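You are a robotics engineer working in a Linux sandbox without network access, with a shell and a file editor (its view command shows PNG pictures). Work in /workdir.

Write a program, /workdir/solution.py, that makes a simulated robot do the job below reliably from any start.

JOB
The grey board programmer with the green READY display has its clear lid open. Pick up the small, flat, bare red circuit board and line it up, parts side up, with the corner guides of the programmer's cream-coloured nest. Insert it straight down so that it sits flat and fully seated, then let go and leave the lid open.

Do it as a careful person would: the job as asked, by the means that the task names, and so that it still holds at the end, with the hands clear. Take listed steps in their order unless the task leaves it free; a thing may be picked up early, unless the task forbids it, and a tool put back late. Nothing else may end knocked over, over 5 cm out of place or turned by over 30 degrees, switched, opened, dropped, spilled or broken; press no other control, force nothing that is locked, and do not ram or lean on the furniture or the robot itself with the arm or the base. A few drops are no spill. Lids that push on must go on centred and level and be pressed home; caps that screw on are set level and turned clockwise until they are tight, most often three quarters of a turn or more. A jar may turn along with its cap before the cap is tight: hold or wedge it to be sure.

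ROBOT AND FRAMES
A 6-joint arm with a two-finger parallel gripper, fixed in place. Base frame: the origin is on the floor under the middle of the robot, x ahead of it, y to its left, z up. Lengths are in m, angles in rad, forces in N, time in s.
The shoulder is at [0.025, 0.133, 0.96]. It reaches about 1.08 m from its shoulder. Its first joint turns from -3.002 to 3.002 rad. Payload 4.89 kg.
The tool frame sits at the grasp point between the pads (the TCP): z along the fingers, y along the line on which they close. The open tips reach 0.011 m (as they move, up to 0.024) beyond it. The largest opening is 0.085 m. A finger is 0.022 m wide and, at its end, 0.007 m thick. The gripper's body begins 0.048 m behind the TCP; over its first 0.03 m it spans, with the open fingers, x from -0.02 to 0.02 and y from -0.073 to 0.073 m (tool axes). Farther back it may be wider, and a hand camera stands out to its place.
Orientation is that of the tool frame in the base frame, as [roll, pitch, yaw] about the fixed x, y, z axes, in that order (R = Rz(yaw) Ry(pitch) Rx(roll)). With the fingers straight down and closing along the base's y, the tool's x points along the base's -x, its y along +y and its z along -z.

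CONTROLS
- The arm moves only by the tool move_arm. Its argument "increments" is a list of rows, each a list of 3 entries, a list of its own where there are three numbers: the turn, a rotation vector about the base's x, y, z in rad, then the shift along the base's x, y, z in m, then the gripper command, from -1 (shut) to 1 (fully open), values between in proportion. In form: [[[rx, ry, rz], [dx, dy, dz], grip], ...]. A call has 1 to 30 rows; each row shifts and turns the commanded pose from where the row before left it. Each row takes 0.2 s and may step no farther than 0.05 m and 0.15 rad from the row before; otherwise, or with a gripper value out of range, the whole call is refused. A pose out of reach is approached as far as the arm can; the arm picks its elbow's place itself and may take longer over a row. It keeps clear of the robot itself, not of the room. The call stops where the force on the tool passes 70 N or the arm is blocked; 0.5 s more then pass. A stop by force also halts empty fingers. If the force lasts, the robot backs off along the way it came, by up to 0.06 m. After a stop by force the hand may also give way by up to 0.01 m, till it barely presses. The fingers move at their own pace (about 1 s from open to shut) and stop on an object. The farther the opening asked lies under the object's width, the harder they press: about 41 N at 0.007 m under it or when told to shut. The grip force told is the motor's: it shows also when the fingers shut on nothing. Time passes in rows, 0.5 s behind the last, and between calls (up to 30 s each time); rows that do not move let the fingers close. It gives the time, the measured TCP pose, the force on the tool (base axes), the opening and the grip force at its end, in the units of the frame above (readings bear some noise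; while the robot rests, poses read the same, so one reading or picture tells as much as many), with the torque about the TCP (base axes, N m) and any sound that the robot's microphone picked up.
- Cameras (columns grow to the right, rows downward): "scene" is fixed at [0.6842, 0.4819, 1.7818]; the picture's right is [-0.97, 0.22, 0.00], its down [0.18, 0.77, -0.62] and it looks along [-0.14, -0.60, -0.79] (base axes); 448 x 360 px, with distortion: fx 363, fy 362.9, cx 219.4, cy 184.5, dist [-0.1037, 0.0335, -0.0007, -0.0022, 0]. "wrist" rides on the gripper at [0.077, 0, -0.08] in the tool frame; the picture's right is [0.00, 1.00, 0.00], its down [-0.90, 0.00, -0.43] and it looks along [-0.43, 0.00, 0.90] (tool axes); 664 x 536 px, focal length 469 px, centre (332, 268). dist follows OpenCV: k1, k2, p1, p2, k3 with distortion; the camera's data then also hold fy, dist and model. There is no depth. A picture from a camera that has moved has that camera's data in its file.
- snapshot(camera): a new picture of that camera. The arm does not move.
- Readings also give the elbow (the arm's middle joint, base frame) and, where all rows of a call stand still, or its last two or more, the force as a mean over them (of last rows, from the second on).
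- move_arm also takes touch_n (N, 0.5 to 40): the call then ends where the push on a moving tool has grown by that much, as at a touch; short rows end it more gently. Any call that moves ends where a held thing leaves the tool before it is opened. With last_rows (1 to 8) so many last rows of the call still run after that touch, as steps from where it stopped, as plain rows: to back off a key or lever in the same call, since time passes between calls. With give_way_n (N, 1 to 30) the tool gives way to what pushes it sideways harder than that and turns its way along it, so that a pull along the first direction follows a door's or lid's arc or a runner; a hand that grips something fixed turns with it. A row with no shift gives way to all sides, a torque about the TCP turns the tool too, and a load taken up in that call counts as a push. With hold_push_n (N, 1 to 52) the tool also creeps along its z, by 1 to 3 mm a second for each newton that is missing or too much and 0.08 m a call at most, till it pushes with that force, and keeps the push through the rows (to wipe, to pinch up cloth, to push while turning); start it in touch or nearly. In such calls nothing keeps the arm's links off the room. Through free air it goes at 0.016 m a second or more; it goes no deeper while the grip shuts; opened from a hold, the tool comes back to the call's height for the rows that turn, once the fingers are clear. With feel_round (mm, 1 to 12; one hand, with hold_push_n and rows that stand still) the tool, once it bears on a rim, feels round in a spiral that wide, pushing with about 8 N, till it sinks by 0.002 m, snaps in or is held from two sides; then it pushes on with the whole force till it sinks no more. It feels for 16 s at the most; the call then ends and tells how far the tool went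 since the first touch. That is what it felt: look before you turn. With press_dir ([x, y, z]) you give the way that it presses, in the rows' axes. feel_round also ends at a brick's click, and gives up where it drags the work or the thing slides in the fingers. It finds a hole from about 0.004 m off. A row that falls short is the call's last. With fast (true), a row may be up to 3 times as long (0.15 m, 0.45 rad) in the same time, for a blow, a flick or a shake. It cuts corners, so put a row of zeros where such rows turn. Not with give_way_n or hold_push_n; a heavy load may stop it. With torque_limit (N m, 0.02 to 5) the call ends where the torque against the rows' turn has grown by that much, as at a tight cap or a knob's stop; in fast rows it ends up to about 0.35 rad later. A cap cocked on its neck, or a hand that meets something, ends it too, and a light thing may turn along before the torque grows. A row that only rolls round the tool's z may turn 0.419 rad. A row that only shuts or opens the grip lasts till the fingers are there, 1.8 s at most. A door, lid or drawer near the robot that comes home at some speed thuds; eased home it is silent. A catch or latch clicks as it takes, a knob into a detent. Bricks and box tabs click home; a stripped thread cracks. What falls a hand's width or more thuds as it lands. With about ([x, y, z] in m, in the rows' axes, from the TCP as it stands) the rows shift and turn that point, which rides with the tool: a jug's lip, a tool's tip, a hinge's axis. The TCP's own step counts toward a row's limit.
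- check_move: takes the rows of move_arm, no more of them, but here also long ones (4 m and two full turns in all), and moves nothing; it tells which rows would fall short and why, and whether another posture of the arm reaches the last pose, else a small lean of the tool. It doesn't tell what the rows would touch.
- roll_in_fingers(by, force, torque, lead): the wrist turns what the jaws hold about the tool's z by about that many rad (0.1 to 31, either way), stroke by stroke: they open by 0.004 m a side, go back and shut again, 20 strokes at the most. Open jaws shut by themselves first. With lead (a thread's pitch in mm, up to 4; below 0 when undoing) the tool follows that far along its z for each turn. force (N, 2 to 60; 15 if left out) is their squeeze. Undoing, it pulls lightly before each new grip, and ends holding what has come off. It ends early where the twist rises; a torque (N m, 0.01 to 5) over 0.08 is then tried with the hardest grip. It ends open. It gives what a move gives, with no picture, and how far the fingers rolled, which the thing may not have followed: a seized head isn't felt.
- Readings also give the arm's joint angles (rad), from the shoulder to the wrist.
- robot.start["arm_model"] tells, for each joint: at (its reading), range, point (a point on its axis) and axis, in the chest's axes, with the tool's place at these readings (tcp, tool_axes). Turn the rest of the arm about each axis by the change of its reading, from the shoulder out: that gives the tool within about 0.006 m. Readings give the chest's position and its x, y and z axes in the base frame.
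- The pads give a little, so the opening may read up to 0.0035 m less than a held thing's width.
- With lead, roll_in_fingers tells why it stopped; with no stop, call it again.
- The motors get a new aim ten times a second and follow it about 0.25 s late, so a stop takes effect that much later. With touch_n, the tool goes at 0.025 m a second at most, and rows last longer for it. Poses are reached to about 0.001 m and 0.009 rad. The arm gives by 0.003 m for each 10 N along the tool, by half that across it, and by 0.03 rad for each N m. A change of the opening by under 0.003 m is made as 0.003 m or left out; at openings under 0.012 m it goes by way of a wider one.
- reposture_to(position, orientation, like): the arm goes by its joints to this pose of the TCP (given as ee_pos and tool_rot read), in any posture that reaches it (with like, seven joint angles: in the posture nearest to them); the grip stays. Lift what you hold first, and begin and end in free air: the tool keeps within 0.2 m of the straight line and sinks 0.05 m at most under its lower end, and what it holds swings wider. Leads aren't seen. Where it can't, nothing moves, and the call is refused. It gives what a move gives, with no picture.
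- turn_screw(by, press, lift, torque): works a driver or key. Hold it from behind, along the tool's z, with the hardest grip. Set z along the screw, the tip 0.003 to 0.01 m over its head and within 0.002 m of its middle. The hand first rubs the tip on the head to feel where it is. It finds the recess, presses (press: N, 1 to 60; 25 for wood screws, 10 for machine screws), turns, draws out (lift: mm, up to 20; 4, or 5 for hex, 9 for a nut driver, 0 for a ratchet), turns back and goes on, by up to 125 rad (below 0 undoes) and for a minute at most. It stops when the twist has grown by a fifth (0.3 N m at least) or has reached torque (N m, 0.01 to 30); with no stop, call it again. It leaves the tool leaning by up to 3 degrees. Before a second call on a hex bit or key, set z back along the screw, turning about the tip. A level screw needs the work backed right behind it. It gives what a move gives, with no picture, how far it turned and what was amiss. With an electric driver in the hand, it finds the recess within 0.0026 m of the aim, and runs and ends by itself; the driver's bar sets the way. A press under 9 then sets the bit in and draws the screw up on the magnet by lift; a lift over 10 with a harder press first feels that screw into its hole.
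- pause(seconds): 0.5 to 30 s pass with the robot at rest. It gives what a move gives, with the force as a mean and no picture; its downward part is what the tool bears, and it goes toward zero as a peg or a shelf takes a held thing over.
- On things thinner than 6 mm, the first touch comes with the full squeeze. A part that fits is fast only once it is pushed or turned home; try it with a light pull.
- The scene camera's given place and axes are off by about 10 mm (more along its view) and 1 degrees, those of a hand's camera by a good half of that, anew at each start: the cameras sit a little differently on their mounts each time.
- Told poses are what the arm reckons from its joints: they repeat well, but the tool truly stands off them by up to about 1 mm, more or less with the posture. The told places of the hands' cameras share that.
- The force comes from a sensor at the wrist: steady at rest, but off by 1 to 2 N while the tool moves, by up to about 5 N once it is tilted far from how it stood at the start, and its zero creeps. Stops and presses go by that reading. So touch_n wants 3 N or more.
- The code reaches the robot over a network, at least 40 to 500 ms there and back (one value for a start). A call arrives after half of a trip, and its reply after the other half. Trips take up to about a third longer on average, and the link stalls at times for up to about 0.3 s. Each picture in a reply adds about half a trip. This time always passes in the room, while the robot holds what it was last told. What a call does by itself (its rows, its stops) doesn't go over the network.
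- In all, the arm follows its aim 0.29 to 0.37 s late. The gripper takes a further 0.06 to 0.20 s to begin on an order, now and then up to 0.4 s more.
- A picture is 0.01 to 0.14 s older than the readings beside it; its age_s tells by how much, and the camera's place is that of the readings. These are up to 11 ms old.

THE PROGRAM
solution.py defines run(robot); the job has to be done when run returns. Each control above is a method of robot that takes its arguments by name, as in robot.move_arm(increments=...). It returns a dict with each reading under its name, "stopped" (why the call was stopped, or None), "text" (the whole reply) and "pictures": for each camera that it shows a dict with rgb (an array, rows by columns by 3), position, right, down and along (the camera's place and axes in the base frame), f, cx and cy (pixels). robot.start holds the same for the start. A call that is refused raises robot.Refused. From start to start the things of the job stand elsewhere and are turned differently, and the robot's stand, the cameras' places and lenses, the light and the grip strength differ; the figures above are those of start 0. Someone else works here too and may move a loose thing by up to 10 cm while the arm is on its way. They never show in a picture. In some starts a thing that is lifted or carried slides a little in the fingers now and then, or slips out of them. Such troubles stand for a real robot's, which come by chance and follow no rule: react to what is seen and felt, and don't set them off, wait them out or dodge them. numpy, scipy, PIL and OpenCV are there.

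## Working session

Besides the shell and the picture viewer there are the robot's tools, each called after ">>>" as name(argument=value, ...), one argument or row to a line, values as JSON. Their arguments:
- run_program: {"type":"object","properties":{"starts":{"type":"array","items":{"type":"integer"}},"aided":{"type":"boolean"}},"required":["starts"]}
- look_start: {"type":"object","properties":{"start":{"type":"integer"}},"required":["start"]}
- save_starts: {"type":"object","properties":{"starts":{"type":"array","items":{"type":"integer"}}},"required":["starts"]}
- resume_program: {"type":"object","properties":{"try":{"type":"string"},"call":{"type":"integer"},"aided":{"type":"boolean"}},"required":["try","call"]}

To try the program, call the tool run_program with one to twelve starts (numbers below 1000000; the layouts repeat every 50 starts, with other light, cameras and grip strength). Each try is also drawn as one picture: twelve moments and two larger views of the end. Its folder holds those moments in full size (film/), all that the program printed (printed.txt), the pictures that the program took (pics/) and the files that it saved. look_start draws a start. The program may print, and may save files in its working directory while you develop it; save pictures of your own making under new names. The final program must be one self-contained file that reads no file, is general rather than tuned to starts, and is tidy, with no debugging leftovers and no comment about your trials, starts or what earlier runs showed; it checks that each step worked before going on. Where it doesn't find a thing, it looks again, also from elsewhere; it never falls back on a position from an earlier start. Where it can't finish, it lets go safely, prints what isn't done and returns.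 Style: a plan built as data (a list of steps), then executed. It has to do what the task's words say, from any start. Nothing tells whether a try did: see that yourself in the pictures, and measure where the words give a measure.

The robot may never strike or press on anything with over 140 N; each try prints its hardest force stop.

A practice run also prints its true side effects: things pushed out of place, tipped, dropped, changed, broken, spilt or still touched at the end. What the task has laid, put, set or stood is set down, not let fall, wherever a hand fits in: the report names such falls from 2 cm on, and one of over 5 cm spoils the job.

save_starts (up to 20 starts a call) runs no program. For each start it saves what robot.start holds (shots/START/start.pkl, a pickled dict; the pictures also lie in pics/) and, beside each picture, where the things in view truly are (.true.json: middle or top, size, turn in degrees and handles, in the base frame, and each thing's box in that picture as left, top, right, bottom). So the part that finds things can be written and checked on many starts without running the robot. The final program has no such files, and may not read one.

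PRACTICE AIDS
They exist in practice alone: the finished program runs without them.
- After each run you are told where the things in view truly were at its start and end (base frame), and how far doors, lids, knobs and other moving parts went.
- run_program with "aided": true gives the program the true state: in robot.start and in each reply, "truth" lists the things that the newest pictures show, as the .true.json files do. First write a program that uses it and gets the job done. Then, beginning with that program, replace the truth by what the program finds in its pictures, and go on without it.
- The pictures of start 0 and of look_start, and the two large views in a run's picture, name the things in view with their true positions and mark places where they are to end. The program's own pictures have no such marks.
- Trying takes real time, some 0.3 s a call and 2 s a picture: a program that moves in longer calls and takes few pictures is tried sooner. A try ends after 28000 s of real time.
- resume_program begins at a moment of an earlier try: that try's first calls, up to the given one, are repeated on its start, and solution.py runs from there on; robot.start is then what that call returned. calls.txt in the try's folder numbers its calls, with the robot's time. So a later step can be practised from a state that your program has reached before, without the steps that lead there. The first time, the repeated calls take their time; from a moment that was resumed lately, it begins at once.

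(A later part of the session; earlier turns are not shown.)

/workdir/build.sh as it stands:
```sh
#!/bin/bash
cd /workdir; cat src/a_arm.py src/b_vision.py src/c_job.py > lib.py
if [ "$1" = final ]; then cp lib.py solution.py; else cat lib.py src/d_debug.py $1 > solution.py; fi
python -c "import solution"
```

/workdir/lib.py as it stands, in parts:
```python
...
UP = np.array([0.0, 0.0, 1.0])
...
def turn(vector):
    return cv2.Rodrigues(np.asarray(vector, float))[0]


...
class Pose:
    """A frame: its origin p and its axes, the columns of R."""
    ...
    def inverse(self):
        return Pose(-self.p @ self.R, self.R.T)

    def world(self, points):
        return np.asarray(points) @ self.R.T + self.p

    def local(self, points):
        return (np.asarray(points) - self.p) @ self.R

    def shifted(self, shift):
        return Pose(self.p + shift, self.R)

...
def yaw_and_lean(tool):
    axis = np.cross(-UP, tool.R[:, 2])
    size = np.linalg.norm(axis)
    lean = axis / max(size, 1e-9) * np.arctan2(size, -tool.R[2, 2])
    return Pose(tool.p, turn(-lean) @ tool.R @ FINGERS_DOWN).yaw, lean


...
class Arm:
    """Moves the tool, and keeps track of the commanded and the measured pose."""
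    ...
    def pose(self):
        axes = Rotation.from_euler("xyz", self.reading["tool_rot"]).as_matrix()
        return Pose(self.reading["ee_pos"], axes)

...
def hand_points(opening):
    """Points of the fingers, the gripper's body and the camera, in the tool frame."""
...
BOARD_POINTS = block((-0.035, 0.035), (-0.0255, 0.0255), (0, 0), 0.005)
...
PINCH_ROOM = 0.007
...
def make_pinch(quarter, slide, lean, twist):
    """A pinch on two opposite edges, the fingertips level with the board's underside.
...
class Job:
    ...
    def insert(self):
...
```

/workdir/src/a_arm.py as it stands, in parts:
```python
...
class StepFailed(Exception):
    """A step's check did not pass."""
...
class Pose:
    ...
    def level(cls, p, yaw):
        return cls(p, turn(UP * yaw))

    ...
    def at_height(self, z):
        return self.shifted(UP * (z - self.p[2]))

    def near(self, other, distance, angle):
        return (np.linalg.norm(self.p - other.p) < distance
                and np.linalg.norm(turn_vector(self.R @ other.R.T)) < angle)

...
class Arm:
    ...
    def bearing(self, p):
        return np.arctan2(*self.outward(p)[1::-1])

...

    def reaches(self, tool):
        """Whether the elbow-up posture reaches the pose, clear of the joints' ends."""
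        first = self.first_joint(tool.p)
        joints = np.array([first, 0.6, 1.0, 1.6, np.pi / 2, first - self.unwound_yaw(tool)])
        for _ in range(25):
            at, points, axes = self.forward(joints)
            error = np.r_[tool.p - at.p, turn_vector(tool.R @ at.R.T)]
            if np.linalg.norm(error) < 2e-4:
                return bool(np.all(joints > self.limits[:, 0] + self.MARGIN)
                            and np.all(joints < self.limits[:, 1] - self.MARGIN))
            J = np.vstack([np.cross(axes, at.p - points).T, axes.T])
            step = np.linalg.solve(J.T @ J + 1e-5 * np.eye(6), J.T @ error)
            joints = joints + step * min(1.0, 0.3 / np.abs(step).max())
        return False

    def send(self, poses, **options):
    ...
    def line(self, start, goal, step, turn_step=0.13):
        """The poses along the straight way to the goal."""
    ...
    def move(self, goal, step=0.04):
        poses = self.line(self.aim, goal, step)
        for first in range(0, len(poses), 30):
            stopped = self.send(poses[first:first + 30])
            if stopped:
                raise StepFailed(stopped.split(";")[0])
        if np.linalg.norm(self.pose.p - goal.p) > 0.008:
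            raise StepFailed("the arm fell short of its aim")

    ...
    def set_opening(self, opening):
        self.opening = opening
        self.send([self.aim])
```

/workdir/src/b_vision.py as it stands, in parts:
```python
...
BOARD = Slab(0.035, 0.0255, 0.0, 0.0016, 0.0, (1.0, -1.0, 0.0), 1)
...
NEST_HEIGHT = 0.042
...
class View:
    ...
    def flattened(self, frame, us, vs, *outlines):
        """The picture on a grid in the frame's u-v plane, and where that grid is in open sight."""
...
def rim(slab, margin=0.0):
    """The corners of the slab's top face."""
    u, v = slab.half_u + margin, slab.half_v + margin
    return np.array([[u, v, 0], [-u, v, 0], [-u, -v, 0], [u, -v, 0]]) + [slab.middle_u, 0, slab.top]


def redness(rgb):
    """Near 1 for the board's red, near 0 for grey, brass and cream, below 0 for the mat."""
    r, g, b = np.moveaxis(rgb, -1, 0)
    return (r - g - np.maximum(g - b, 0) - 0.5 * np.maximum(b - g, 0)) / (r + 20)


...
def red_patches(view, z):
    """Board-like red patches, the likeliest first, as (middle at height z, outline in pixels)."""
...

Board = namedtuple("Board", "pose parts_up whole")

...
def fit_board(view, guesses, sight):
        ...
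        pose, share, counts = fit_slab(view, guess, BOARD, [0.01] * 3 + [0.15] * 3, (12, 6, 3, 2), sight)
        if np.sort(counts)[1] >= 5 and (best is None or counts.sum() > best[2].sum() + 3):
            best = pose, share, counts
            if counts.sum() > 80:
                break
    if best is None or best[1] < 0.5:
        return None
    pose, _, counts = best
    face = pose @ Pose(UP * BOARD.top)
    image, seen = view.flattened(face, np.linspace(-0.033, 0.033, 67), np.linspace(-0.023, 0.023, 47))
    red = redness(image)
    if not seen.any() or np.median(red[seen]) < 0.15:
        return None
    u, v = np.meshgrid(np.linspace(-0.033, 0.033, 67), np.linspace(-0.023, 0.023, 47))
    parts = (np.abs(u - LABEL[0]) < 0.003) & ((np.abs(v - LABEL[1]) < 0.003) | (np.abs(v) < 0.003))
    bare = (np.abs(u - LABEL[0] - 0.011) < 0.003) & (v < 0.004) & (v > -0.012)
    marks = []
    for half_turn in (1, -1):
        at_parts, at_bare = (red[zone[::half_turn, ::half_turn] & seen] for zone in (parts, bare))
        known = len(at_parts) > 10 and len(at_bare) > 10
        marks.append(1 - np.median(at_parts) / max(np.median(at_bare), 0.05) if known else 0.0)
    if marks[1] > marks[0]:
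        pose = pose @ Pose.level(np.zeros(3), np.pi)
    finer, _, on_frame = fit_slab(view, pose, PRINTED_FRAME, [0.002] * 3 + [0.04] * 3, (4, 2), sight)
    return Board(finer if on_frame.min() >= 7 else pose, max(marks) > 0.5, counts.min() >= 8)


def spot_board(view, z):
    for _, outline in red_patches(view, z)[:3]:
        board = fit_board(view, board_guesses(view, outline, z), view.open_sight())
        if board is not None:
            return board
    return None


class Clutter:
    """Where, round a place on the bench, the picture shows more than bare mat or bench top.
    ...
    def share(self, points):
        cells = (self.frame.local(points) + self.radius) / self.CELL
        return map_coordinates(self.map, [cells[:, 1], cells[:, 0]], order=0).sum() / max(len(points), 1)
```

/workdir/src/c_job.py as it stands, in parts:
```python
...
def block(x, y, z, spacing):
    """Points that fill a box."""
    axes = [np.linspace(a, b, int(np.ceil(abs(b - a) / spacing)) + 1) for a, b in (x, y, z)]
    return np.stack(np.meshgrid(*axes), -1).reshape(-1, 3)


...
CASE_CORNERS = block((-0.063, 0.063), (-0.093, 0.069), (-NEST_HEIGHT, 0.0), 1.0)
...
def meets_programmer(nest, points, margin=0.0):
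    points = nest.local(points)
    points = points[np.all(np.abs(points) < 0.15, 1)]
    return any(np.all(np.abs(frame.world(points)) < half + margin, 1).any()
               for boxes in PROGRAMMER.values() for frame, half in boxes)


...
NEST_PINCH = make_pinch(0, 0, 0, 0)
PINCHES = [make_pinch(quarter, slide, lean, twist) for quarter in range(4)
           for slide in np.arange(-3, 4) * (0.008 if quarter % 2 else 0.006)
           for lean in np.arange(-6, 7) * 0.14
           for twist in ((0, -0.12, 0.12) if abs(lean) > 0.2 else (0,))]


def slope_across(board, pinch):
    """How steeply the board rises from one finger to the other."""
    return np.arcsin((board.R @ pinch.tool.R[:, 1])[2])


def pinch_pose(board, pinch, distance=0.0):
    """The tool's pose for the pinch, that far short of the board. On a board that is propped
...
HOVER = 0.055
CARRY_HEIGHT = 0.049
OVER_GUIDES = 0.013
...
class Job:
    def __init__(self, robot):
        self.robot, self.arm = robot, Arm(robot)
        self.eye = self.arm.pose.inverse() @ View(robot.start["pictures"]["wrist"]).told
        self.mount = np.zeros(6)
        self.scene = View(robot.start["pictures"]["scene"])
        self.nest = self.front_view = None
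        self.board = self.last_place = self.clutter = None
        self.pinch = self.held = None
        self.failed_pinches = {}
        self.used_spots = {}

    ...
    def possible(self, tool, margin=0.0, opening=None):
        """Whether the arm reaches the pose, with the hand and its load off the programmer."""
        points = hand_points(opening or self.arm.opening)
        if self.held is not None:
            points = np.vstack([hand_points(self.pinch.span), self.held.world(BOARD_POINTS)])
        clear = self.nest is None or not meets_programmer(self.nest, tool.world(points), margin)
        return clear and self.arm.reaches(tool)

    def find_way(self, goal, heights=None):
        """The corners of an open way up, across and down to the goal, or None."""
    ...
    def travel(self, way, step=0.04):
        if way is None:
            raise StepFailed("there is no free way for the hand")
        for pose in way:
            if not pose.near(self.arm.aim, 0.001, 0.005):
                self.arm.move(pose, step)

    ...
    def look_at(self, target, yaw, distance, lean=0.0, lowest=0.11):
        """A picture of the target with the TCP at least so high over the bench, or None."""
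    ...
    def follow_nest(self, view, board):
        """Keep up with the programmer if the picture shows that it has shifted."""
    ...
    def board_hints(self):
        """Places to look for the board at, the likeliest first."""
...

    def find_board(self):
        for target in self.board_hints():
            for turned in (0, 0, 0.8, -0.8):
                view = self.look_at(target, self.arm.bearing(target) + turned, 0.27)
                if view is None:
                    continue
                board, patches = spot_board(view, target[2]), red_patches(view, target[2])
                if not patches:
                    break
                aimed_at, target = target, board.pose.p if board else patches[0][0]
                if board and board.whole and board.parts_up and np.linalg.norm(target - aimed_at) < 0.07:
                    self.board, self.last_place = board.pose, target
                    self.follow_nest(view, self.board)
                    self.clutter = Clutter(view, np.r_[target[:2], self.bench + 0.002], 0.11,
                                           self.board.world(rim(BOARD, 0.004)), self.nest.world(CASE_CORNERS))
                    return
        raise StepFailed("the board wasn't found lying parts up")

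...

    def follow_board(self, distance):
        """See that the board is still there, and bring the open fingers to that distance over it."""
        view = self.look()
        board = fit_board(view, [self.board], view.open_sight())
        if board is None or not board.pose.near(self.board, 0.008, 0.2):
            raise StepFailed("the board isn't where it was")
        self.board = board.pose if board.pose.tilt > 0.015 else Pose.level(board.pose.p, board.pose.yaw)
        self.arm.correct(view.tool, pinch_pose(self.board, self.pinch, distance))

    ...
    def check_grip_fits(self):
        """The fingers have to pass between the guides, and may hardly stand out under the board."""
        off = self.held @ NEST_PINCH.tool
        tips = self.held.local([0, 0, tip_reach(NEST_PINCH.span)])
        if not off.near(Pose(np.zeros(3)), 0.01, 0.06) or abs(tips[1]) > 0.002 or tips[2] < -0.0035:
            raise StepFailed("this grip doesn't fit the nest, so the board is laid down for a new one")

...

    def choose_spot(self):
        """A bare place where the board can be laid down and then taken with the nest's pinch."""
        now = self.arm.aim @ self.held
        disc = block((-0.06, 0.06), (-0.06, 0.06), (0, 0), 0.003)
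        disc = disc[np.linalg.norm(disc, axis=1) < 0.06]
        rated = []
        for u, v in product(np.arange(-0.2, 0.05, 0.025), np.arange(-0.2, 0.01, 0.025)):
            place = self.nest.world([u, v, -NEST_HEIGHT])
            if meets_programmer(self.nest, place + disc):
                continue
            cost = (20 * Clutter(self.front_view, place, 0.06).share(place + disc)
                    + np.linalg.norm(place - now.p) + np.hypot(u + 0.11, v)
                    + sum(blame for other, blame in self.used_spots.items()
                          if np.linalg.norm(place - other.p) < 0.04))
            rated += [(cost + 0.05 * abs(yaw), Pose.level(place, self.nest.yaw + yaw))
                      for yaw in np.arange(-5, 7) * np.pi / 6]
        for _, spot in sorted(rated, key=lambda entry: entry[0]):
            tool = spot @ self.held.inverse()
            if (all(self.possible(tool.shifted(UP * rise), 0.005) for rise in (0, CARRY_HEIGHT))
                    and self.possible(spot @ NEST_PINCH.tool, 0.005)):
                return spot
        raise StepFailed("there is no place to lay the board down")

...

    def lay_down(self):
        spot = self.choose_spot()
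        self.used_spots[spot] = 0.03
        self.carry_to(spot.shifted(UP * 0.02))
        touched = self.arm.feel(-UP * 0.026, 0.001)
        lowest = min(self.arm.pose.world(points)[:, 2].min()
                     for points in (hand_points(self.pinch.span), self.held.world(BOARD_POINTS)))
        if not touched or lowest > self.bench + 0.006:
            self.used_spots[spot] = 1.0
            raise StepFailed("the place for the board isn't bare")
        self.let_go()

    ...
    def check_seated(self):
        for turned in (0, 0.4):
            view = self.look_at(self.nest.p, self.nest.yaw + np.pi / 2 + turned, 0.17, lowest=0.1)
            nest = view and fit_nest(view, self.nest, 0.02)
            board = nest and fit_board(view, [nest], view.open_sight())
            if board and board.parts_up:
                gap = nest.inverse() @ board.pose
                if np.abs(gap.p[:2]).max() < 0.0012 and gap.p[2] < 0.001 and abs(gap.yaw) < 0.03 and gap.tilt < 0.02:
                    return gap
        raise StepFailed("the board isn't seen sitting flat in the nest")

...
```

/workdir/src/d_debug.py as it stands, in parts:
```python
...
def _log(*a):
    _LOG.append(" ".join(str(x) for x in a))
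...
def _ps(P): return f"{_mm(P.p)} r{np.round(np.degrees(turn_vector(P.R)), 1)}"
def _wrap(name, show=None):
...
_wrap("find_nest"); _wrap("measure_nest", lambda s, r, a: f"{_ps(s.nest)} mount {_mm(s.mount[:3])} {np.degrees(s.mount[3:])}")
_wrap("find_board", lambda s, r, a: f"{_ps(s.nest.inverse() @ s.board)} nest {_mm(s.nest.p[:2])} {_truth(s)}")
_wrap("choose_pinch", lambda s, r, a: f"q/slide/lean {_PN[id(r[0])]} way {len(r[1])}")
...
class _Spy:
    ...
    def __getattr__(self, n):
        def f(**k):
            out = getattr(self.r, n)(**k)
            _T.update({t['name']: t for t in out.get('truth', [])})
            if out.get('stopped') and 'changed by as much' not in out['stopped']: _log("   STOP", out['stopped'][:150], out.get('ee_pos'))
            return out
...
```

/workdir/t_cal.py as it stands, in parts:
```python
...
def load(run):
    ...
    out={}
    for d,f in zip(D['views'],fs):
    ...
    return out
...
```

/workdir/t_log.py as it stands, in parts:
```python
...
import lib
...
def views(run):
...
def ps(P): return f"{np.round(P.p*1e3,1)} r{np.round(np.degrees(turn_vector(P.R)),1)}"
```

View /tmp/a.png

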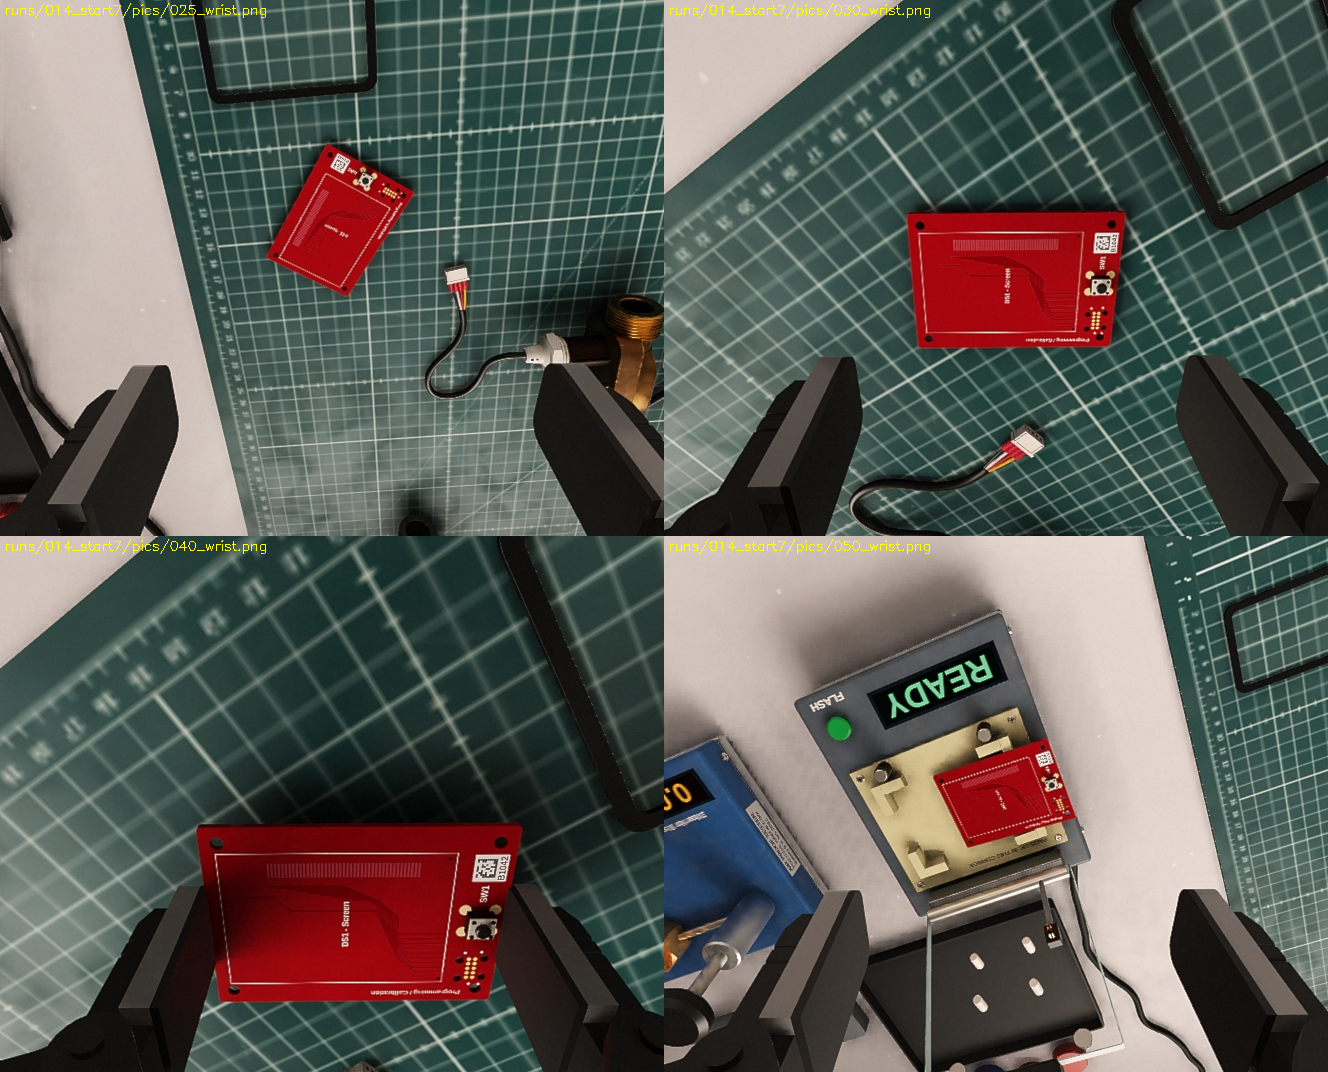

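```bash
cd /workdir && cat > /tmp/v.py <<'E'
import sys; sys.path.insert(0,'/workdir')
from t_log import *
run=sys.argv[1]
D=pickle.load(open(run+'/views.pkl','rb'))
for i,d in enumerate(D):
    if i<int(sys.argv[2]) or i>int(sys.argv[3]): continue
    T=Pose(*d['tool']); N=Pose(*d['nest'])
    y,l=yaw_and_lean(T)
    print(i,round(d['t']),np.round(T.p*1e3),'nest',np.round(N.local(T.p)*1e3),round(np.degrees(y)),round(np.linalg.norm(l),2))
E
python /tmp/v.py runs/014_start9 27 80; grep -E "STOP|FAILED" runs/014_start9/log.txt | tail -24 | cut -c1-170 | head -12
```

```text
27 202 [ 760. -185. 1120.] nest [-65. -38. 178.] -14 0.0
28 204 [ 767. -134. 1060.] nest [-116.  -31.  119.] -11 0.0
29 209 [ 774. -165. 1063.] nest [-85. -24. 121.] 35 0.0
30 215 [ 784. -108. 1061.] nest [-142.  -14.  120.] -56 0.0
31 224 [ 768. -128. 1065.] nest [-121.  -30.  124.] -10 0.0
32 228 [ 766. -136. 1062.] nest [-114.  -32.  121.] -11 0.0
33 232 [ 774. -166. 1062.] nest [-84. -24. 121.] 35 0.0
34 238 [ 785. -108. 1062.] nest [-142.  -13.  121.] -56 0.0
35 244 [ 714. -537. 1060.] nest [287. -85. 118.] -39 0.1
36 247 [ 847. -423. 1010.] nest [174.  48.  68.] -28 0.1
37 251 [ 637. -669. 1010.] nest [ 419. -162.   69.] 3 0.2
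38 257 [ 761. -239. 1107.] nest [-11. -37. 165.] -19 0.0
39 260 [ 768. -135. 1060.] nest [-115.  -30.  119.] -11 0.0
40 265 [ 774. -167. 1062.] nest [-83. -24. 121.] 35 0.0
41 271 [ 785. -109. 1062.] nest [-141.  -13.  120.] -56 0.0
42 274 [ 612.   -1. 1272.] nest [-249. -186.  330.] 0 0.0
43 278 [ 774. -140. 1055.] nest [-110.  -24.  113.] -11 0.0
44 282 [ 768. -137. 1063.] nest [-113.  -31.  121.] -11 0.0
45 286 [ 774. -167. 1063.] nest [-83. -24. 121.] 35 0.0
46 292 [ 785. -109. 1062.] nest [-141.  -13.  120.] -56 0.01
47 297 [ 550. -268. 1272.] nest [  18. -248.  331.] -25 0.0
48 302 [ 772. -135. 1056.] nest [-115.  -26.  115.] -10 0.0
49 306 [ 767. -137. 1064.] nest [-113.  -31.  122.] -10 0.0
50 310 [ 774. -167. 1063.] nest [-82. -25. 121.] 35 0.0
51 316 [ 784. -110. 1062.] nest [-140.  -14.  121.] -56 0.0
52 322 [ 379. -480. 1273.] nest [ 230. -420.  332.] -51 0.0
53 327 [ 852. -408. 1011.] nest [158.  53.  69.] -27 0.3
54 333 [ 883. -101. 1010.] nest [-149.   85.   68.] -7 0.7
55 341 [ 134. -597. 1273.] nest [ 346. -665.  331.] -77 0.0
56 347 [ 549.  264. 1272.] nest [-515. -248.  331.] 26 0.0
57 350 [ 379.  477. 1273.] nest [-728. -419.  331.] 52 0.0
58 355 [ 780.   -0. 1250.] nest [-250.  -18.  308.] 0 0.2
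59 359 [ 768. -140. 1058.] nest [-110.  -30.  117.] -11 0.0
60 363 [ 766. -136. 1063.] nest [-114.  -32.  122.] -11 0.0
61 368 [ 773. -166. 1063.] nest [-84. -25. 122.] 35 0.0
62 374 [ 783. -109. 1063.] nest [-141.  -15.  121.] -56 0.01
63 377 [ 703. -339. 1250.] nest [ 88. -95. 309.] -25 0.2
64 381 [ 768. -133. 1057.] nest [-117.  -30.  116.] -10 0.0
65 385 [ 766. -136. 1063.] nest [-114.  -32.  121.] -10 0.0
66 389 [ 773. -167. 1063.] nest [-83. -25. 121.] 35 0.0
67 395 [ 783. -109. 1062.] nest [-141.  -15.  121.] -56 0.01
68 401 [ 487. -609. 1249.] nest [ 359. -312.  308.] -51 0.2
69 404 [ 174. -760. 1250.] nest [ 510. -625.  308.] -77 0.21
70 412 [ 700.  336. 1250.] nest [-586.  -97.  309.] 26 0.2
71 416 [ 485.  608. 1250.] nest [-858. -312.  308.] 52 0.2
72 422 [ 757. -185. 1121.] nest [-65. -41. 179.] -14 0.0
73 426 [ 766. -136. 1061.] nest [-114.  -32.  119.] -10 0.0
74 430 [ 772. -167. 1062.] nest [-83. -26. 121.] 35 0.0
75 436 [ 782. -109. 1062.] nest [-140.  -16.  120.] -56 0.01
76 446 [ 766. -129. 1065.] nest [-121.  -32.  123.] -10 0.0
77 450 [ 765. -136. 1063.] nest [-114.  -34.  122.] -10 0.0
78 454 [ 771. -167. 1063.] nest [-83. -27. 122.] 35 0.01
79 460 [ 782. -109. 1062.] nest [-141.  -16.  121.] -56 0.01
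80 468 [ 695. -543. 1060.] nest [ 293. -103.  118.] -40 0.1
   STOP stopped in row 5: the held thing left the tool; the commanded pose is now the measured one [0.7986, -0.2284, 0.9724]
84s check_grip_fits FAILED this grip doesn't fit the nest, so the board is laid down for a new one | tool [ 799.1 -230.2  969.2] w 0.0688
152s check_grip_fits FAILED this grip doesn't fit the nest, so the board is laid down for a new one | tool [ 786.4 -149.2  939.9] w 0.0508
416s find_board FAILED the board wasn't found lying parts up | tool [ 484.6  608.6 1250.2] w 0.0745
562s find_board FAILED the arm fell short of its aim | tool [ 129.  -602.8 1272.6] w 0.0745
568s find_board FAILED the arm fell short of its aim | tool [ 755.3 -191.2 1121.6] w 0.0745
587s withdraw FAILED the arm fell short of its aim | tool [ 524.1  176.9 1213.8] w 0.0745
587s find_board FAILED the arm fell short of its aim | tool [ 524.1  176.9 1213.8] w 0.0745
593s find_board FAILED the arm fell short of its aim | tool [ 762.5 -140.3 1091.9] w 0.0745
596s find_board FAILED the arm fell short of its aim | tool [ 763.1 -141.6 1090.5] w 0.0745
598s find_board FAILED the arm fell short of its aim | tool [ 755.5 -191.5 1121.4] w 0.0745
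601s find_board FAILED the arm fell short of its aim | tool [ 762.9 -141.6 1090.6] w 0.0745
```

View /workdir/runs/014_start9/film.png

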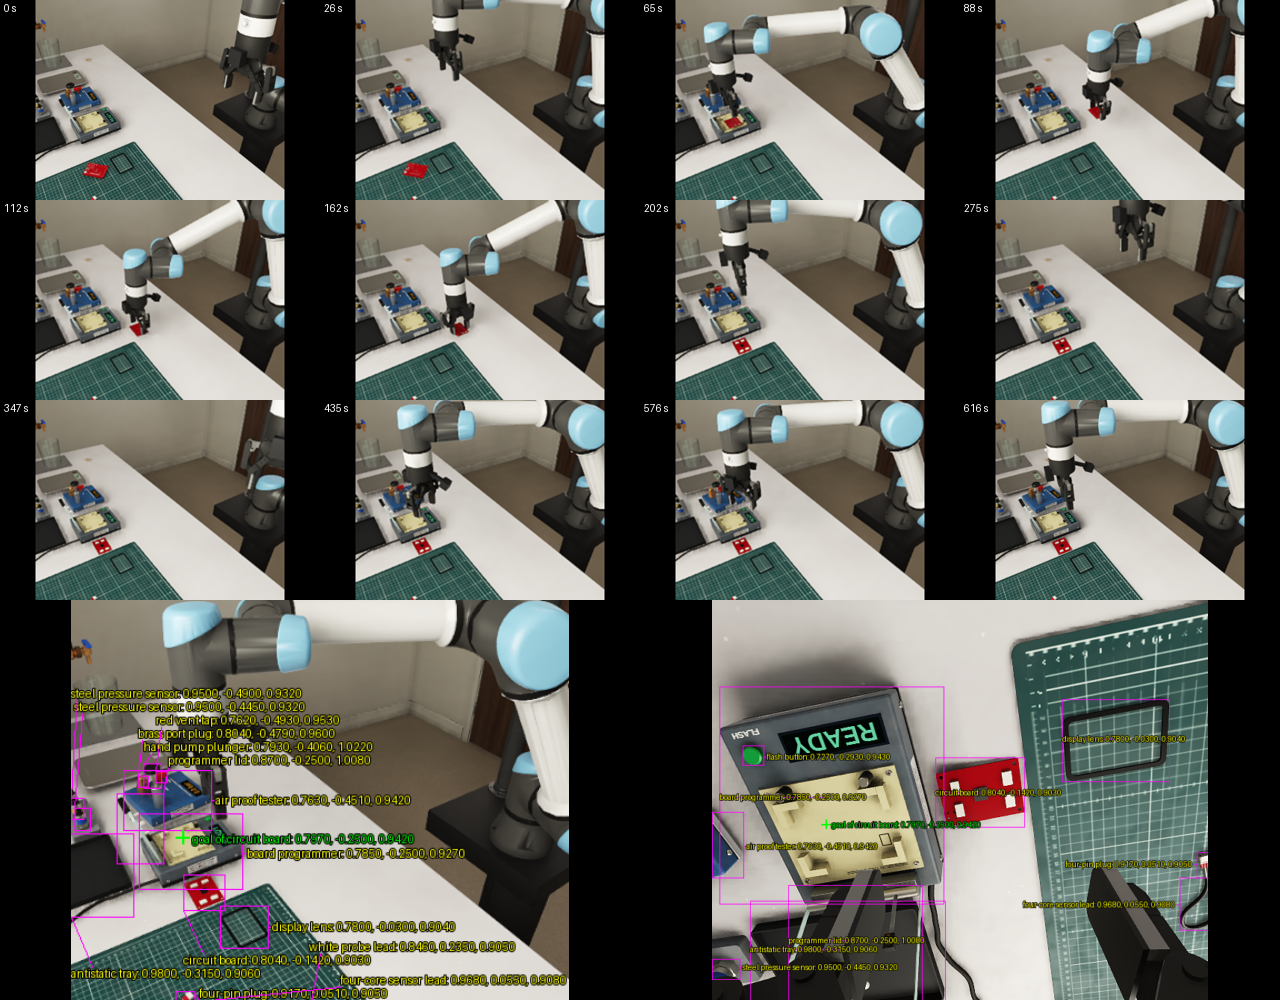

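```bash
cd /workdir && cat > /tmp/f.py <<'E'
import sys; sys.path.insert(0,'/workdir')
from lib import *
for q in (0,1):
  for lean in (-0.84,-0.7,-0.56,0.56,0.7,0.84):
    for slide in ((-0.018,0,0.018) if q==0 else (-0.026,-0.013,0,0.013,0.026)):
        p=make_pinch(q,slide,lean,0)
        pts=hand_points(p.span+PINCH_ROOM); body=pts[pts[:,2]<-0.03]
        h0=p.tool.world(body)[:,2].min()
        out=[]
        for d in (0.15,0.3):
            best=-1
            for s in (-1,1):
                B=Pose(np.zeros(3),turn(p.tool.R[:,1]*s*(np.pi/2+d)))
                B=B.shifted(-UP*B.world(BOARD_POINTS)[:,2].min())
                T=B@p.tool
                h=T.world(body)[:,2].min()
                if h>best: best=h; tl=np.degrees(T.tilt)
            out.append((round(best*1e3),round(tl)))
        if h0>0.008 and out[0][0]>5: print(q,lean,slide,'pickup clearance',round(h0*1e3),'edge',out)
import pickle
S=pickle.load(open('/workdir/shots/7/start.pkl','rb'))
class R: start=S
a=Arm(R); print(np.round(a.points-a.pose.p,3)); print(np.round(a.axes,2))
E
python /tmp/f.py
```

```text
0 -0.84 0.018 pickup clearance 26 edge [(17, 50), (-5, 59)]
0 0.56 -0.018 pickup clearance 31 edge [(14, 67), (-4, 75)]
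0 0.7 -0.018 pickup clearance 14 edge [(31, 58), (12, 67)]
0 0.7 0 pickup clearance 14 edge [(13, 58), (-5, 67)]
1 -0.84 0 pickup clearance 28 edge [(11, 50), (-11, 59)]
1 -0.84 0.013 pickup clearance 28 edge [(24, 50), (1, 59)]
1 -0.84 0.026 pickup clearance 28 edge [(37, 50), (14, 59)]
1 -0.7 0.026 pickup clearance 34 edge [(17, 58), (-5, 67)]
1 0.56 -0.026 pickup clearance 35 edge [(33, 67), (14, 75)]
1 0.56 -0.013 pickup clearance 35 edge [(21, 67), (1, 75)]
1 0.56 0 pickup clearance 35 edge [(8, 67), (-11, 75)]
1 0.7 -0.026 pickup clearance 17 edge [(51, 58), (30, 67)]
1 0.7 -0.013 pickup clearance 17 edge [(38, 58), (18, 67)]
1 0.7 0 pickup clearance 17 edge [(25, 58), (5, 67)]
1 0.7 0.013 pickup clearance 17 edge [(12, 58), (-7, 67)]
[[-0.367 -0.206 -0.266]
 [-0.393 -0.07  -0.266]
 [-0.449 -0.214  0.151]
 [-0.075 -0.143  0.242]
 [-0.098 -0.019  0.242]
 [ 0.    -0.     0.142]]
[[ 0.    0.    1.  ]
 [-0.18  0.98  0.  ]
 [-0.18  0.98  0.  ]
 [ 0.18 -0.98  0.  ]
 [-0.98 -0.18  0.  ]
 [-0.    0.   -1.  ]]
```

```bash
cd /workdir && cat > /tmp/u.py <<'E'
import sys; sys.path.insert(0,'/workdir')
from t_log import *
ims=[]
for run,idx in (('runs/014_start7',[7,8,11,31,32,33,34,42]),('runs/014_start9',[7,8,27,28,29,30,42,52])):
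    for d in views(run):
        if d['i'] in idx:
            v=d['make'](); b=spot_board(v,0.9)
            if b is None: print(run,d['i'],None); ims.append(np.zeros((188,268,3),np.uint8)); continue
            face=b.pose@Pose(UP*BOARD.top)
            us,vs=np.linspace(-0.033, 0.033, 67), np.linspace(-0.023, 0.023, 47)
            im,seen=v.flattened(face,us,vs)
            red=redness(im); u,w=np.meshgrid(us,vs)
            mid=np.hypot(u,w)<0.007
            print(run,d['i'],ps(d['nest'].inverse()@b.pose) ,'tilt',round(np.degrees(b.pose.tilt),1),b.parts_up,b.whole,round(float(np.median(red)),2),'mid',round(float((red[mid]<0.5*np.median(red)).mean()),2),'all',round(float((red<0.5*np.median(red)).mean()),2))
            ims.append(cv2.resize(im.astype(np.uint8)[:,:,::-1],None,fx=4,fy=4))
cv2.imwrite('/tmp/a.png',np.vstack([np.hstack(ims[i:i+4]) for i in range(0,16,4)]))
E
python /tmp/u.py
```

```text
runs/014_start7 7 [-235.8   74.8  -39.5] r[-0.3 -0.  56.4] tilt 0.3 True True 0.83 mid 0.05 all 0.06
runs/014_start7 8 [-236.7   74.1  -38.7] r[-0.1 -0.1 56.4] tilt 0.2 True True 0.83 mid 0.05 all 0.06
runs/014_start7 11 [-26.7   0.4   3. ] r[-0.1  7.6 -0. ] tilt 7.6 True True 0.82 mid 0.03 all 0.06
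runs/014_start7 31 [-119.7   -7.3  -41.9] r[-0.4 -1.5  9.9] tilt 1.5 False True 0.83 mid 0.77 all 0.19
runs/014_start7 32 [-119.7   -6.9  -41.3] r[-0.3 -1.7  9.9] tilt 1.7 False True 0.83 mid 0.79 all 0.19
runs/014_start7 33 [-120.4   -7.4  -41.3] r[-0.2 -1.6  9.9] tilt 1.6 False True 0.84 mid 0.78 all 0.19
runs/014_start7 34 [-118.6   -7.8  -40.5] r[ 0.1 -0.4 10. ] tilt 0.4 False True 0.84 mid 0.77 all 0.19
runs/014_start7 42 None
runs/014_start9 7 [-204.6   69.8  -39.9] r[   0.1    0.1 -134.9] tilt 0.1 True True 0.76 mid 0.03 all 0.07
runs/014_start9 8 [-204.3   68.   -39. ] r[  -0.8   -0.3 -135. ] tilt 0.6 True True 0.83 mid 0.07 all 0.08
runs/014_start9 27 [-107.8    8.4  -46. ] r[-0.  -4.  -0.7] tilt 4.0 False True 0.8 mid 0.86 all 0.22
runs/014_start9 28 [-107.5    8.1  -44.2] r[-0.1 -4.2 -0.8] tilt 4.2 False True 0.77 mid 0.89 all 0.21
runs/014_start9 29 [-109.3    8.1  -44.8] r[ 0.6 -4.5 -1. ] tilt 4.6 False True 0.78 mid 0.87 all 0.2
runs/014_start9 30 [-106.     7.2  -44.5] r[ 0.2 -3.9 -0.7] tilt 3.9 False True 0.83 mid 0.77 all 0.21
runs/014_start9 42 [-104.1   13.5  -51.6] r[-0.3 -4.4 -1.2] tilt 4.4 False True 0.75 mid 0.77 all 0.24
runs/014_start9 52 [ 326.5  383.  -385.1] r[58.3 33.4 82.2] tilt 60.8 False True 0.57 mid 0.0 all 0.06
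```

View /tmp/a.png

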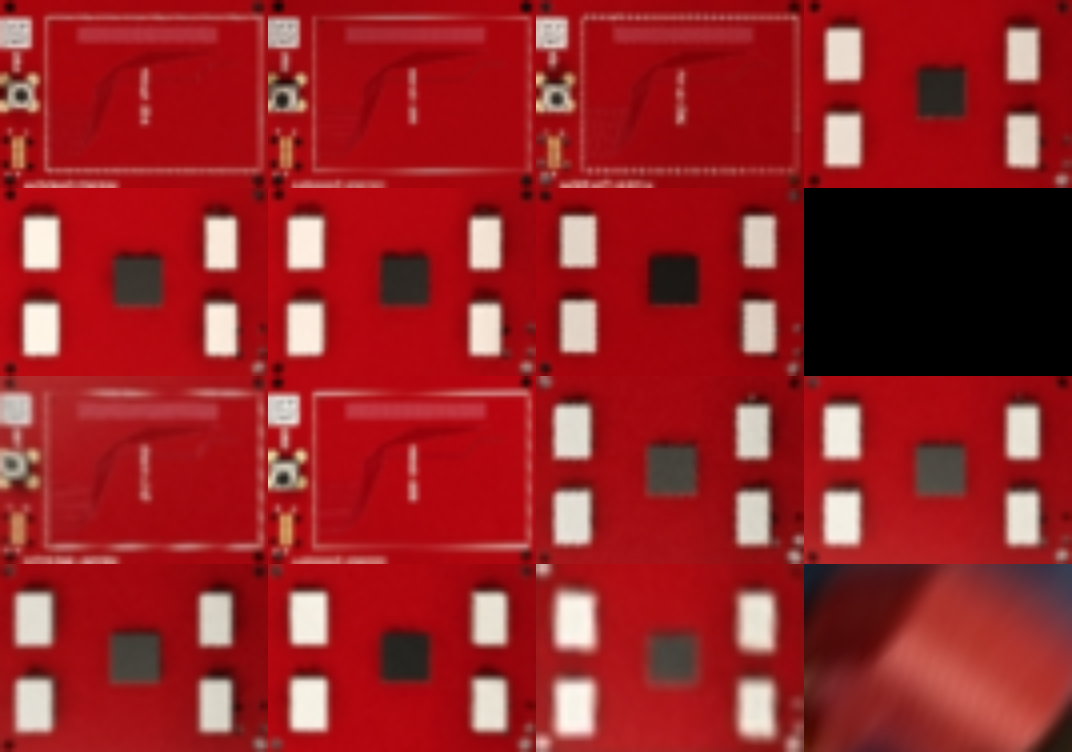

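```bash
cd /workdir && python - <<'E'
import re
def sub(f,a,b,n=1):
    s=open(f).read(); assert s.count(a)>=1,(f,a); 
    if n==1: assert s.count(a)==1,(f,a,s.count(a))
    open(f,'w').write(s.replace(a,b))
A,B,C='src/a_arm.py','src/b_vision.py','src/c_job.py'
sub(A,'''    def reaches(self, tool):
        """Whether the elbow-up posture reaches the pose, clear of the joints' ends."""''','''    def wrist_at(self, tool):
        """Where the wrist's joints are with the tool in this pose and the elbow up.
        None if the pose is out of reach or near a joint's end."""''')
sub(A,'''                return bool(np.all(joints > self.limits[:, 0] + self.MARGIN)
                            and np.all(joints < self.limits[:, 1] - self.MARGIN))''','''                play = np.minimum(joints - self.limits[:, 0], self.limits[:, 1] - joints)
                return points[3:5] if np.all(play > self.MARGIN) else None''')
sub(A,'''np.abs(step).max())
        return False''','''np.abs(step).max())
        return None''')
sub(A,'''        poses = self.line(self.aim, goal, step)
        for first in range(0, len(poses), 30):
            stopped = self.send(poses[first:first + 30])
            if stopped:
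                raise StepFailed(stopped.split(";")[0])
        if np.linalg.norm(self.pose.p - goal.p) > 0.008:
            raise StepFailed("the arm fell short of its aim")''','''        for _ in range(2):
            poses = self.line(self.aim, goal, step)
            for first in range(0, len(poses), 30):
                stopped = self.send(poses[first:first + 30])
                if stopped:
                    raise StepFailed(stopped.split(";")[0])
            if self.pose.near(goal, 0.004, 0.03):
                return
            self.reading = self.robot.pause(seconds=0.5)
            self.aim = self.pose
        raise StepFailed("the arm fell short of its aim")''')

sub(B,'Board = namedtuple("Board", "pose parts_up whole")','''# face is "parts", "back", or None where the picture doesn't tell.
Board = namedtuple("Board", "pose face whole")''')
sub(B,'''    face = pose @ Pose(UP * BOARD.top)
    image, seen = view.flattened(face, np.linspace(-0.033, 0.033, 67), np.linspace(-0.023, 0.023, 47))
    red = redness(image)
    if not seen.any() or np.median(red[seen]) < 0.15:
        return None
    u, v = np.meshgrid(np.linspace(-0.033, 0.033, 67), np.linspace(-0.023, 0.023, 47))
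''','''    whole = counts.min() >= 8
    us, vs = np.linspace(-0.033, 0.033, 67), np.linspace(-0.023, 0.023, 47)
    image, seen = view.flattened(pose @ Pose(UP * BOARD.top), us, vs)
    red = redness(image)
    if not seen.any() or np.median(red[seen]) < 0.15:
        return None
    u, v = np.meshgrid(us, vs)
    chip = seen & (red < np.median(red[seen]) / 2)
    if chip[np.hypot(u, v) < 0.007].mean() > 0.55:
        return Board(pose, "back", whole)
''')
sub(B,'max(marks) > 0.5, counts.min() >= 8)','"parts" if max(marks) > 0.5 else None, whole)')
sub(B,'''        if board is not None:
            return board
    return None''','''        if board and board.face and abs(board.pose.p[2] - z) < 0.08:
            return board
    return None''')

sub(C,'''           for twist in ((0, -0.12, 0.12) if abs(lean) > 0.2 else (0,))]
''','''           for twist in ((0, -0.12, 0.12) if abs(lean) > 0.2 else (0,))]

# Pinches that lean so far that the hand can then stand the board on edge, past upright.
TURNING_PINCHES = [make_pinch(quarter + half_turn, slide, lean, 0)._replace(cost=cost)
                   for half_turn in (0, 2)
                   for quarter, slide, lean, cost in ((1, -0.022, 0.56, -3.0), (1, -0.014, 0.7, -2.8),
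                                                      (1, 0.022, -0.84, -2.6), (0, -0.016, 0.7, -2.6))]
PAST_UPRIGHT = 0.2
''')
sub(C,'''def slope_across(''','''def body_height(tool, opening):
    """The height of the hand's lowest point, leaving out the fingers' ends."""
    points = hand_points(opening)
    return tool.world(points[points[:, 2] < -0.03])[:, 2].min()


def slope_across(''')
sub(C,'''        self.pinch = self.held = None
''','''        self.parts_up = True
        self.pinch = self.held = None
''')
sub(C,'''        clear = self.nest is None or not meets_programmer(self.nest, tool.world(points), margin)
        return clear and self.arm.reaches(tool)
''','''        if self.nest and meets_programmer(self.nest, tool.world(points), margin):
            return False
        wrist = self.arm.wrist_at(tool)
        return wrist is not None and wrist[:, 2].min() > self.bench + 0.11
''')
old=open(C).read()
a=old.index('    def find_board(self):'); b=old.index('    def follow_board(')
new='''    def resting(self, board, view):
        """The board's pose, moved along the line of sight if it seems to lie under the bench top."""
        sunk = max(0.0, self.bench - board.world(BOARD_POINTS)[:, 2].min())
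        sight = view.camera.p - board.p
        return board.shifted(sight * sunk / sight[2])

    def find_board(self):
        """The hand only goes low where the board is known to be or to have been."""
        for target in self.board_hints():
            low = target is self.last_place
            for turned in (0, 0, 0, 0.8, -0.8):
                view = self.look_at(target, self.arm.bearing(target) + turned, 0.27, lowest=0.14 if low else 0.27)
                if view is None:
                    continue
                board, patches = spot_board(view, target[2]), red_patches(view, target[2])
                if low and board and board.whole and np.linalg.norm(board.pose.p - target) < 0.07:
                    return self.note_board(board, view)
                if not patches:
                    break
                low, target = (True, board.pose.p) if board else (False, patches[0][0])
        raise StepFailed("the board wasn't found")

    def note_board(self, board, view):
        self.board, self.parts_up = self.resting(board.pose, view), board.face == "parts"
        self.last_place = self.board.p
        self.follow_nest(view, self.board)
        self.clutter = Clutter(view, self.board.at_height(self.bench + 0.002).p, 0.15,
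                               self.board.world(rim(BOARD, 0.004)), self.nest.world(CASE_CORNERS))

    def choose_pinch(self):
        """The simplest pinch that the arm reaches, with the least clutter under the hand.
        Returns it with the way there."""
        rated = []
        for pinch in PINCHES + ([] if self.parts_up else TURNING_PINCHES):
            tool, opening = pinch_pose(self.board, pinch), pinch.span + PINCH_ROOM
            placed = tool.world(hand_points(opening))
            height = placed[:, 2] - self.bench
            if height.min() < -0.002 or body_height(tool, opening) < self.bench + 0.013:
                continue
            cost = (pinch.cost + 0.7 * tool.tilt + 3 * abs(slope_across(self.board, pinch))
                    + 4 * self.clutter.share(placed[height < 0.008])
                    + 2 * self.clutter.share(placed[height < 0.045])
                    + sum(blame for other, blame in self.failed_pinches.items() if other.near(tool, 0.007, 0.3)))
            rated.append((cost, pinch))
        for _, pinch in sorted(rated, key=lambda entry: entry[0]):
            opening = pinch.span + PINCH_ROOM
            if all(self.possible(pinch_pose(self.board, pinch, distance), 0.0005, opening)
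                   for distance in (0.0, 0.005, 0.015, 0.03, HOVER)):
                self.arm.opening = opening
                way = self.find_way(pinch_pose(self.board, pinch, HOVER))
                if way:
                    return pinch, way
        raise StepFailed("the fingers can't get at the board")

'''
old=old[:a]+new+old[b:]
open(C,'w').write(old)
sub(C,'''        self.board = board.pose if board.pose.tilt > 0.015 else Pose.level(board.pose.p, board.pose.yaw)
''','''        pose = board.pose if board.pose.tilt > 0.015 else Pose.level(board.pose.p, board.pose.yaw)
        self.board = self.resting(pose, view)
''')
sub(C,'''        off = self.held @ NEST_PINCH.tool
''','''        if not self.parts_up:
            raise StepFailed("the board is parts down, so it is laid down to be turned over")
        off = self.held @ NEST_PINCH.tool
''')
old=open(C).read()
a=old.index('    def choose_spot(self):'); b=old.index('    def lay_down(')
new='''    def choose_stance(self):
        """How to put the board down at the origin, and the pinches that should be possible next.
        With its parts down it is stood on edge if the grip allows, so that it tips over."""
        if self.parts_up:
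            return Pose(np.zeros(3)), [NEST_PINCH]
        hinge = np.round(self.held.R[1])
        for way in (hinge, -hinge):
            stance = Pose(np.zeros(3), turn(way * (np.pi / 2 + PAST_UPRIGHT)))
            stance = stance.shifted(-UP * stance.world(BOARD_POINTS)[:, 2].min())
            if body_height(stance @ self.held.inverse(), self.pinch.span) > 0.012:
                return stance, []
        return Pose(np.zeros(3)), TURNING_PINCHES

    def choose_spot(self):
        """The board's pose on a bare place, from where it can be picked up in a better grip."""
        now = self.arm.aim @ self.held
        stance, next_pinches = self.choose_stance()
        hand = (stance @ self.held.inverse()).world(hand_points(self.pinch.span))
        hand = hand[hand[:, 2] < 0.045]
        disc = block((-0.06, 0.06), (-0.06, 0.06), (0, 0), 0.003)
        disc = disc[np.linalg.norm(disc, axis=1) < 0.06]
        clutter = Clutter(self.front_view, self.nest.world([-0.08, -0.1, -NEST_HEIGHT]), 0.28)
        rated = []
        for u, v in product(np.arange(-0.2, 0.05, 0.025), np.arange(-0.2, 0.01, 0.025)):
            place = self.nest.world([u, v, -NEST_HEIGHT])
            if meets_programmer(self.nest, place + disc):
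                continue
            cost = (20 * Clutter(self.front_view, place, 0.06).share(place + disc)
                    + np.linalg.norm(place - now.p) + np.hypot(u + 0.11, v)
                    + sum(blame for other, blame in self.used_spots.items()
                          if np.linalg.norm(place - other.p) < 0.05))
            for yaw in np.arange(-5, 7) * np.pi / 6:
                spot = Pose.level(place, self.nest.yaw + yaw)
                rated.append((cost + 0.05 * abs(yaw) + 2 * clutter.share(spot.world(hand)), spot))
        for _, spot in sorted(rated, key=lambda entry: entry[0]):
            tool = spot @ stance @ self.held.inverse()
            if (all(self.possible(tool.shifted(UP * rise), 0.005) for rise in (0, CARRY_HEIGHT))
                    and (not next_pinches or any(self.possible(spot @ pinch.tool, 0.005) for pinch in next_pinches))):
                return spot @ stance
        raise StepFailed("there is no place to lay the board down")

    def carry_to(self, board, step=0.02):
        """Carry the board to the pose, no higher than it has to be."""
        tool = board @ self.held.inverse()
        lowest = board.world(BOARD_POINTS)[:, 2].min()
        heights = [tool.p[2] + max(0.0, self.bench + height - lowest)
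                   for height in (CARRY_HEIGHT, 0.06, 0.085, 0.2)]
        self.travel(self.find_way(tool, heights), step)

'''
open(C,'w').write(old[:a]+new+old[b:])
sub(C,'if board and board.parts_up:','if board and board.face == "parts":')
sub('src/d_debug.py','''_wrap("find_board", lambda s, r, a: f"{_ps(s.nest.inverse() @ s.board)}''','''_PN.update({id(p): f"turning {i}" for i, p in enumerate(TURNING_PINCHES)})
_wrap("find_board", lambda s, r, a: f"{'up' if s.parts_up else 'DOWN'} {_ps(s.nest.inverse() @ s.board)}''')
sub('src/d_debug.py','''            if out.get('stopped')''','''            if n == 'pause': _log("   RESYNC", out.get('ee_pos'))
            if out.get('stopped')''')
E
cat > src/e_flip.py <<'E'

# practice only: let the board fall right on the programmer's edge
_carry = Job.carry_to_nest
_drops = []
def _carry_drop(self):
    if len(_drops) >= 2: return _carry(self)
    u = -0.057; _drops.append(u)
    self.carry_to(self.nest @ Pose([-0.105, 0, OVER_GUIDES]))
    self.carry_to(self.nest @ Pose([u, 0, OVER_GUIDES]))
    self.arm.set_opening(0.074); self.arm.reading["width"] = 0.062
    _log(f"DROP at u={u*1e3:.0f}")
    raise StepFailed("practice drop")
Job.carry_to_nest = _carry_drop
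MOST_SETBACKS = 14
E
./build.sh src/e_flip.py; grep -n "reaches" src/*.py
```

```text
src/b_vision.py:206:def fit_slab(view, guess, slab, doubt, reaches, sight):
src/b_vision.py:210:    for reach in reaches:
src/c_job.py:141:        """Whether the arm reaches the pose, with the hand and its load off the programmer."""
src/c_job.py:294:        """The simplest pinch that the arm reaches, with the least clutter under the hand.
```

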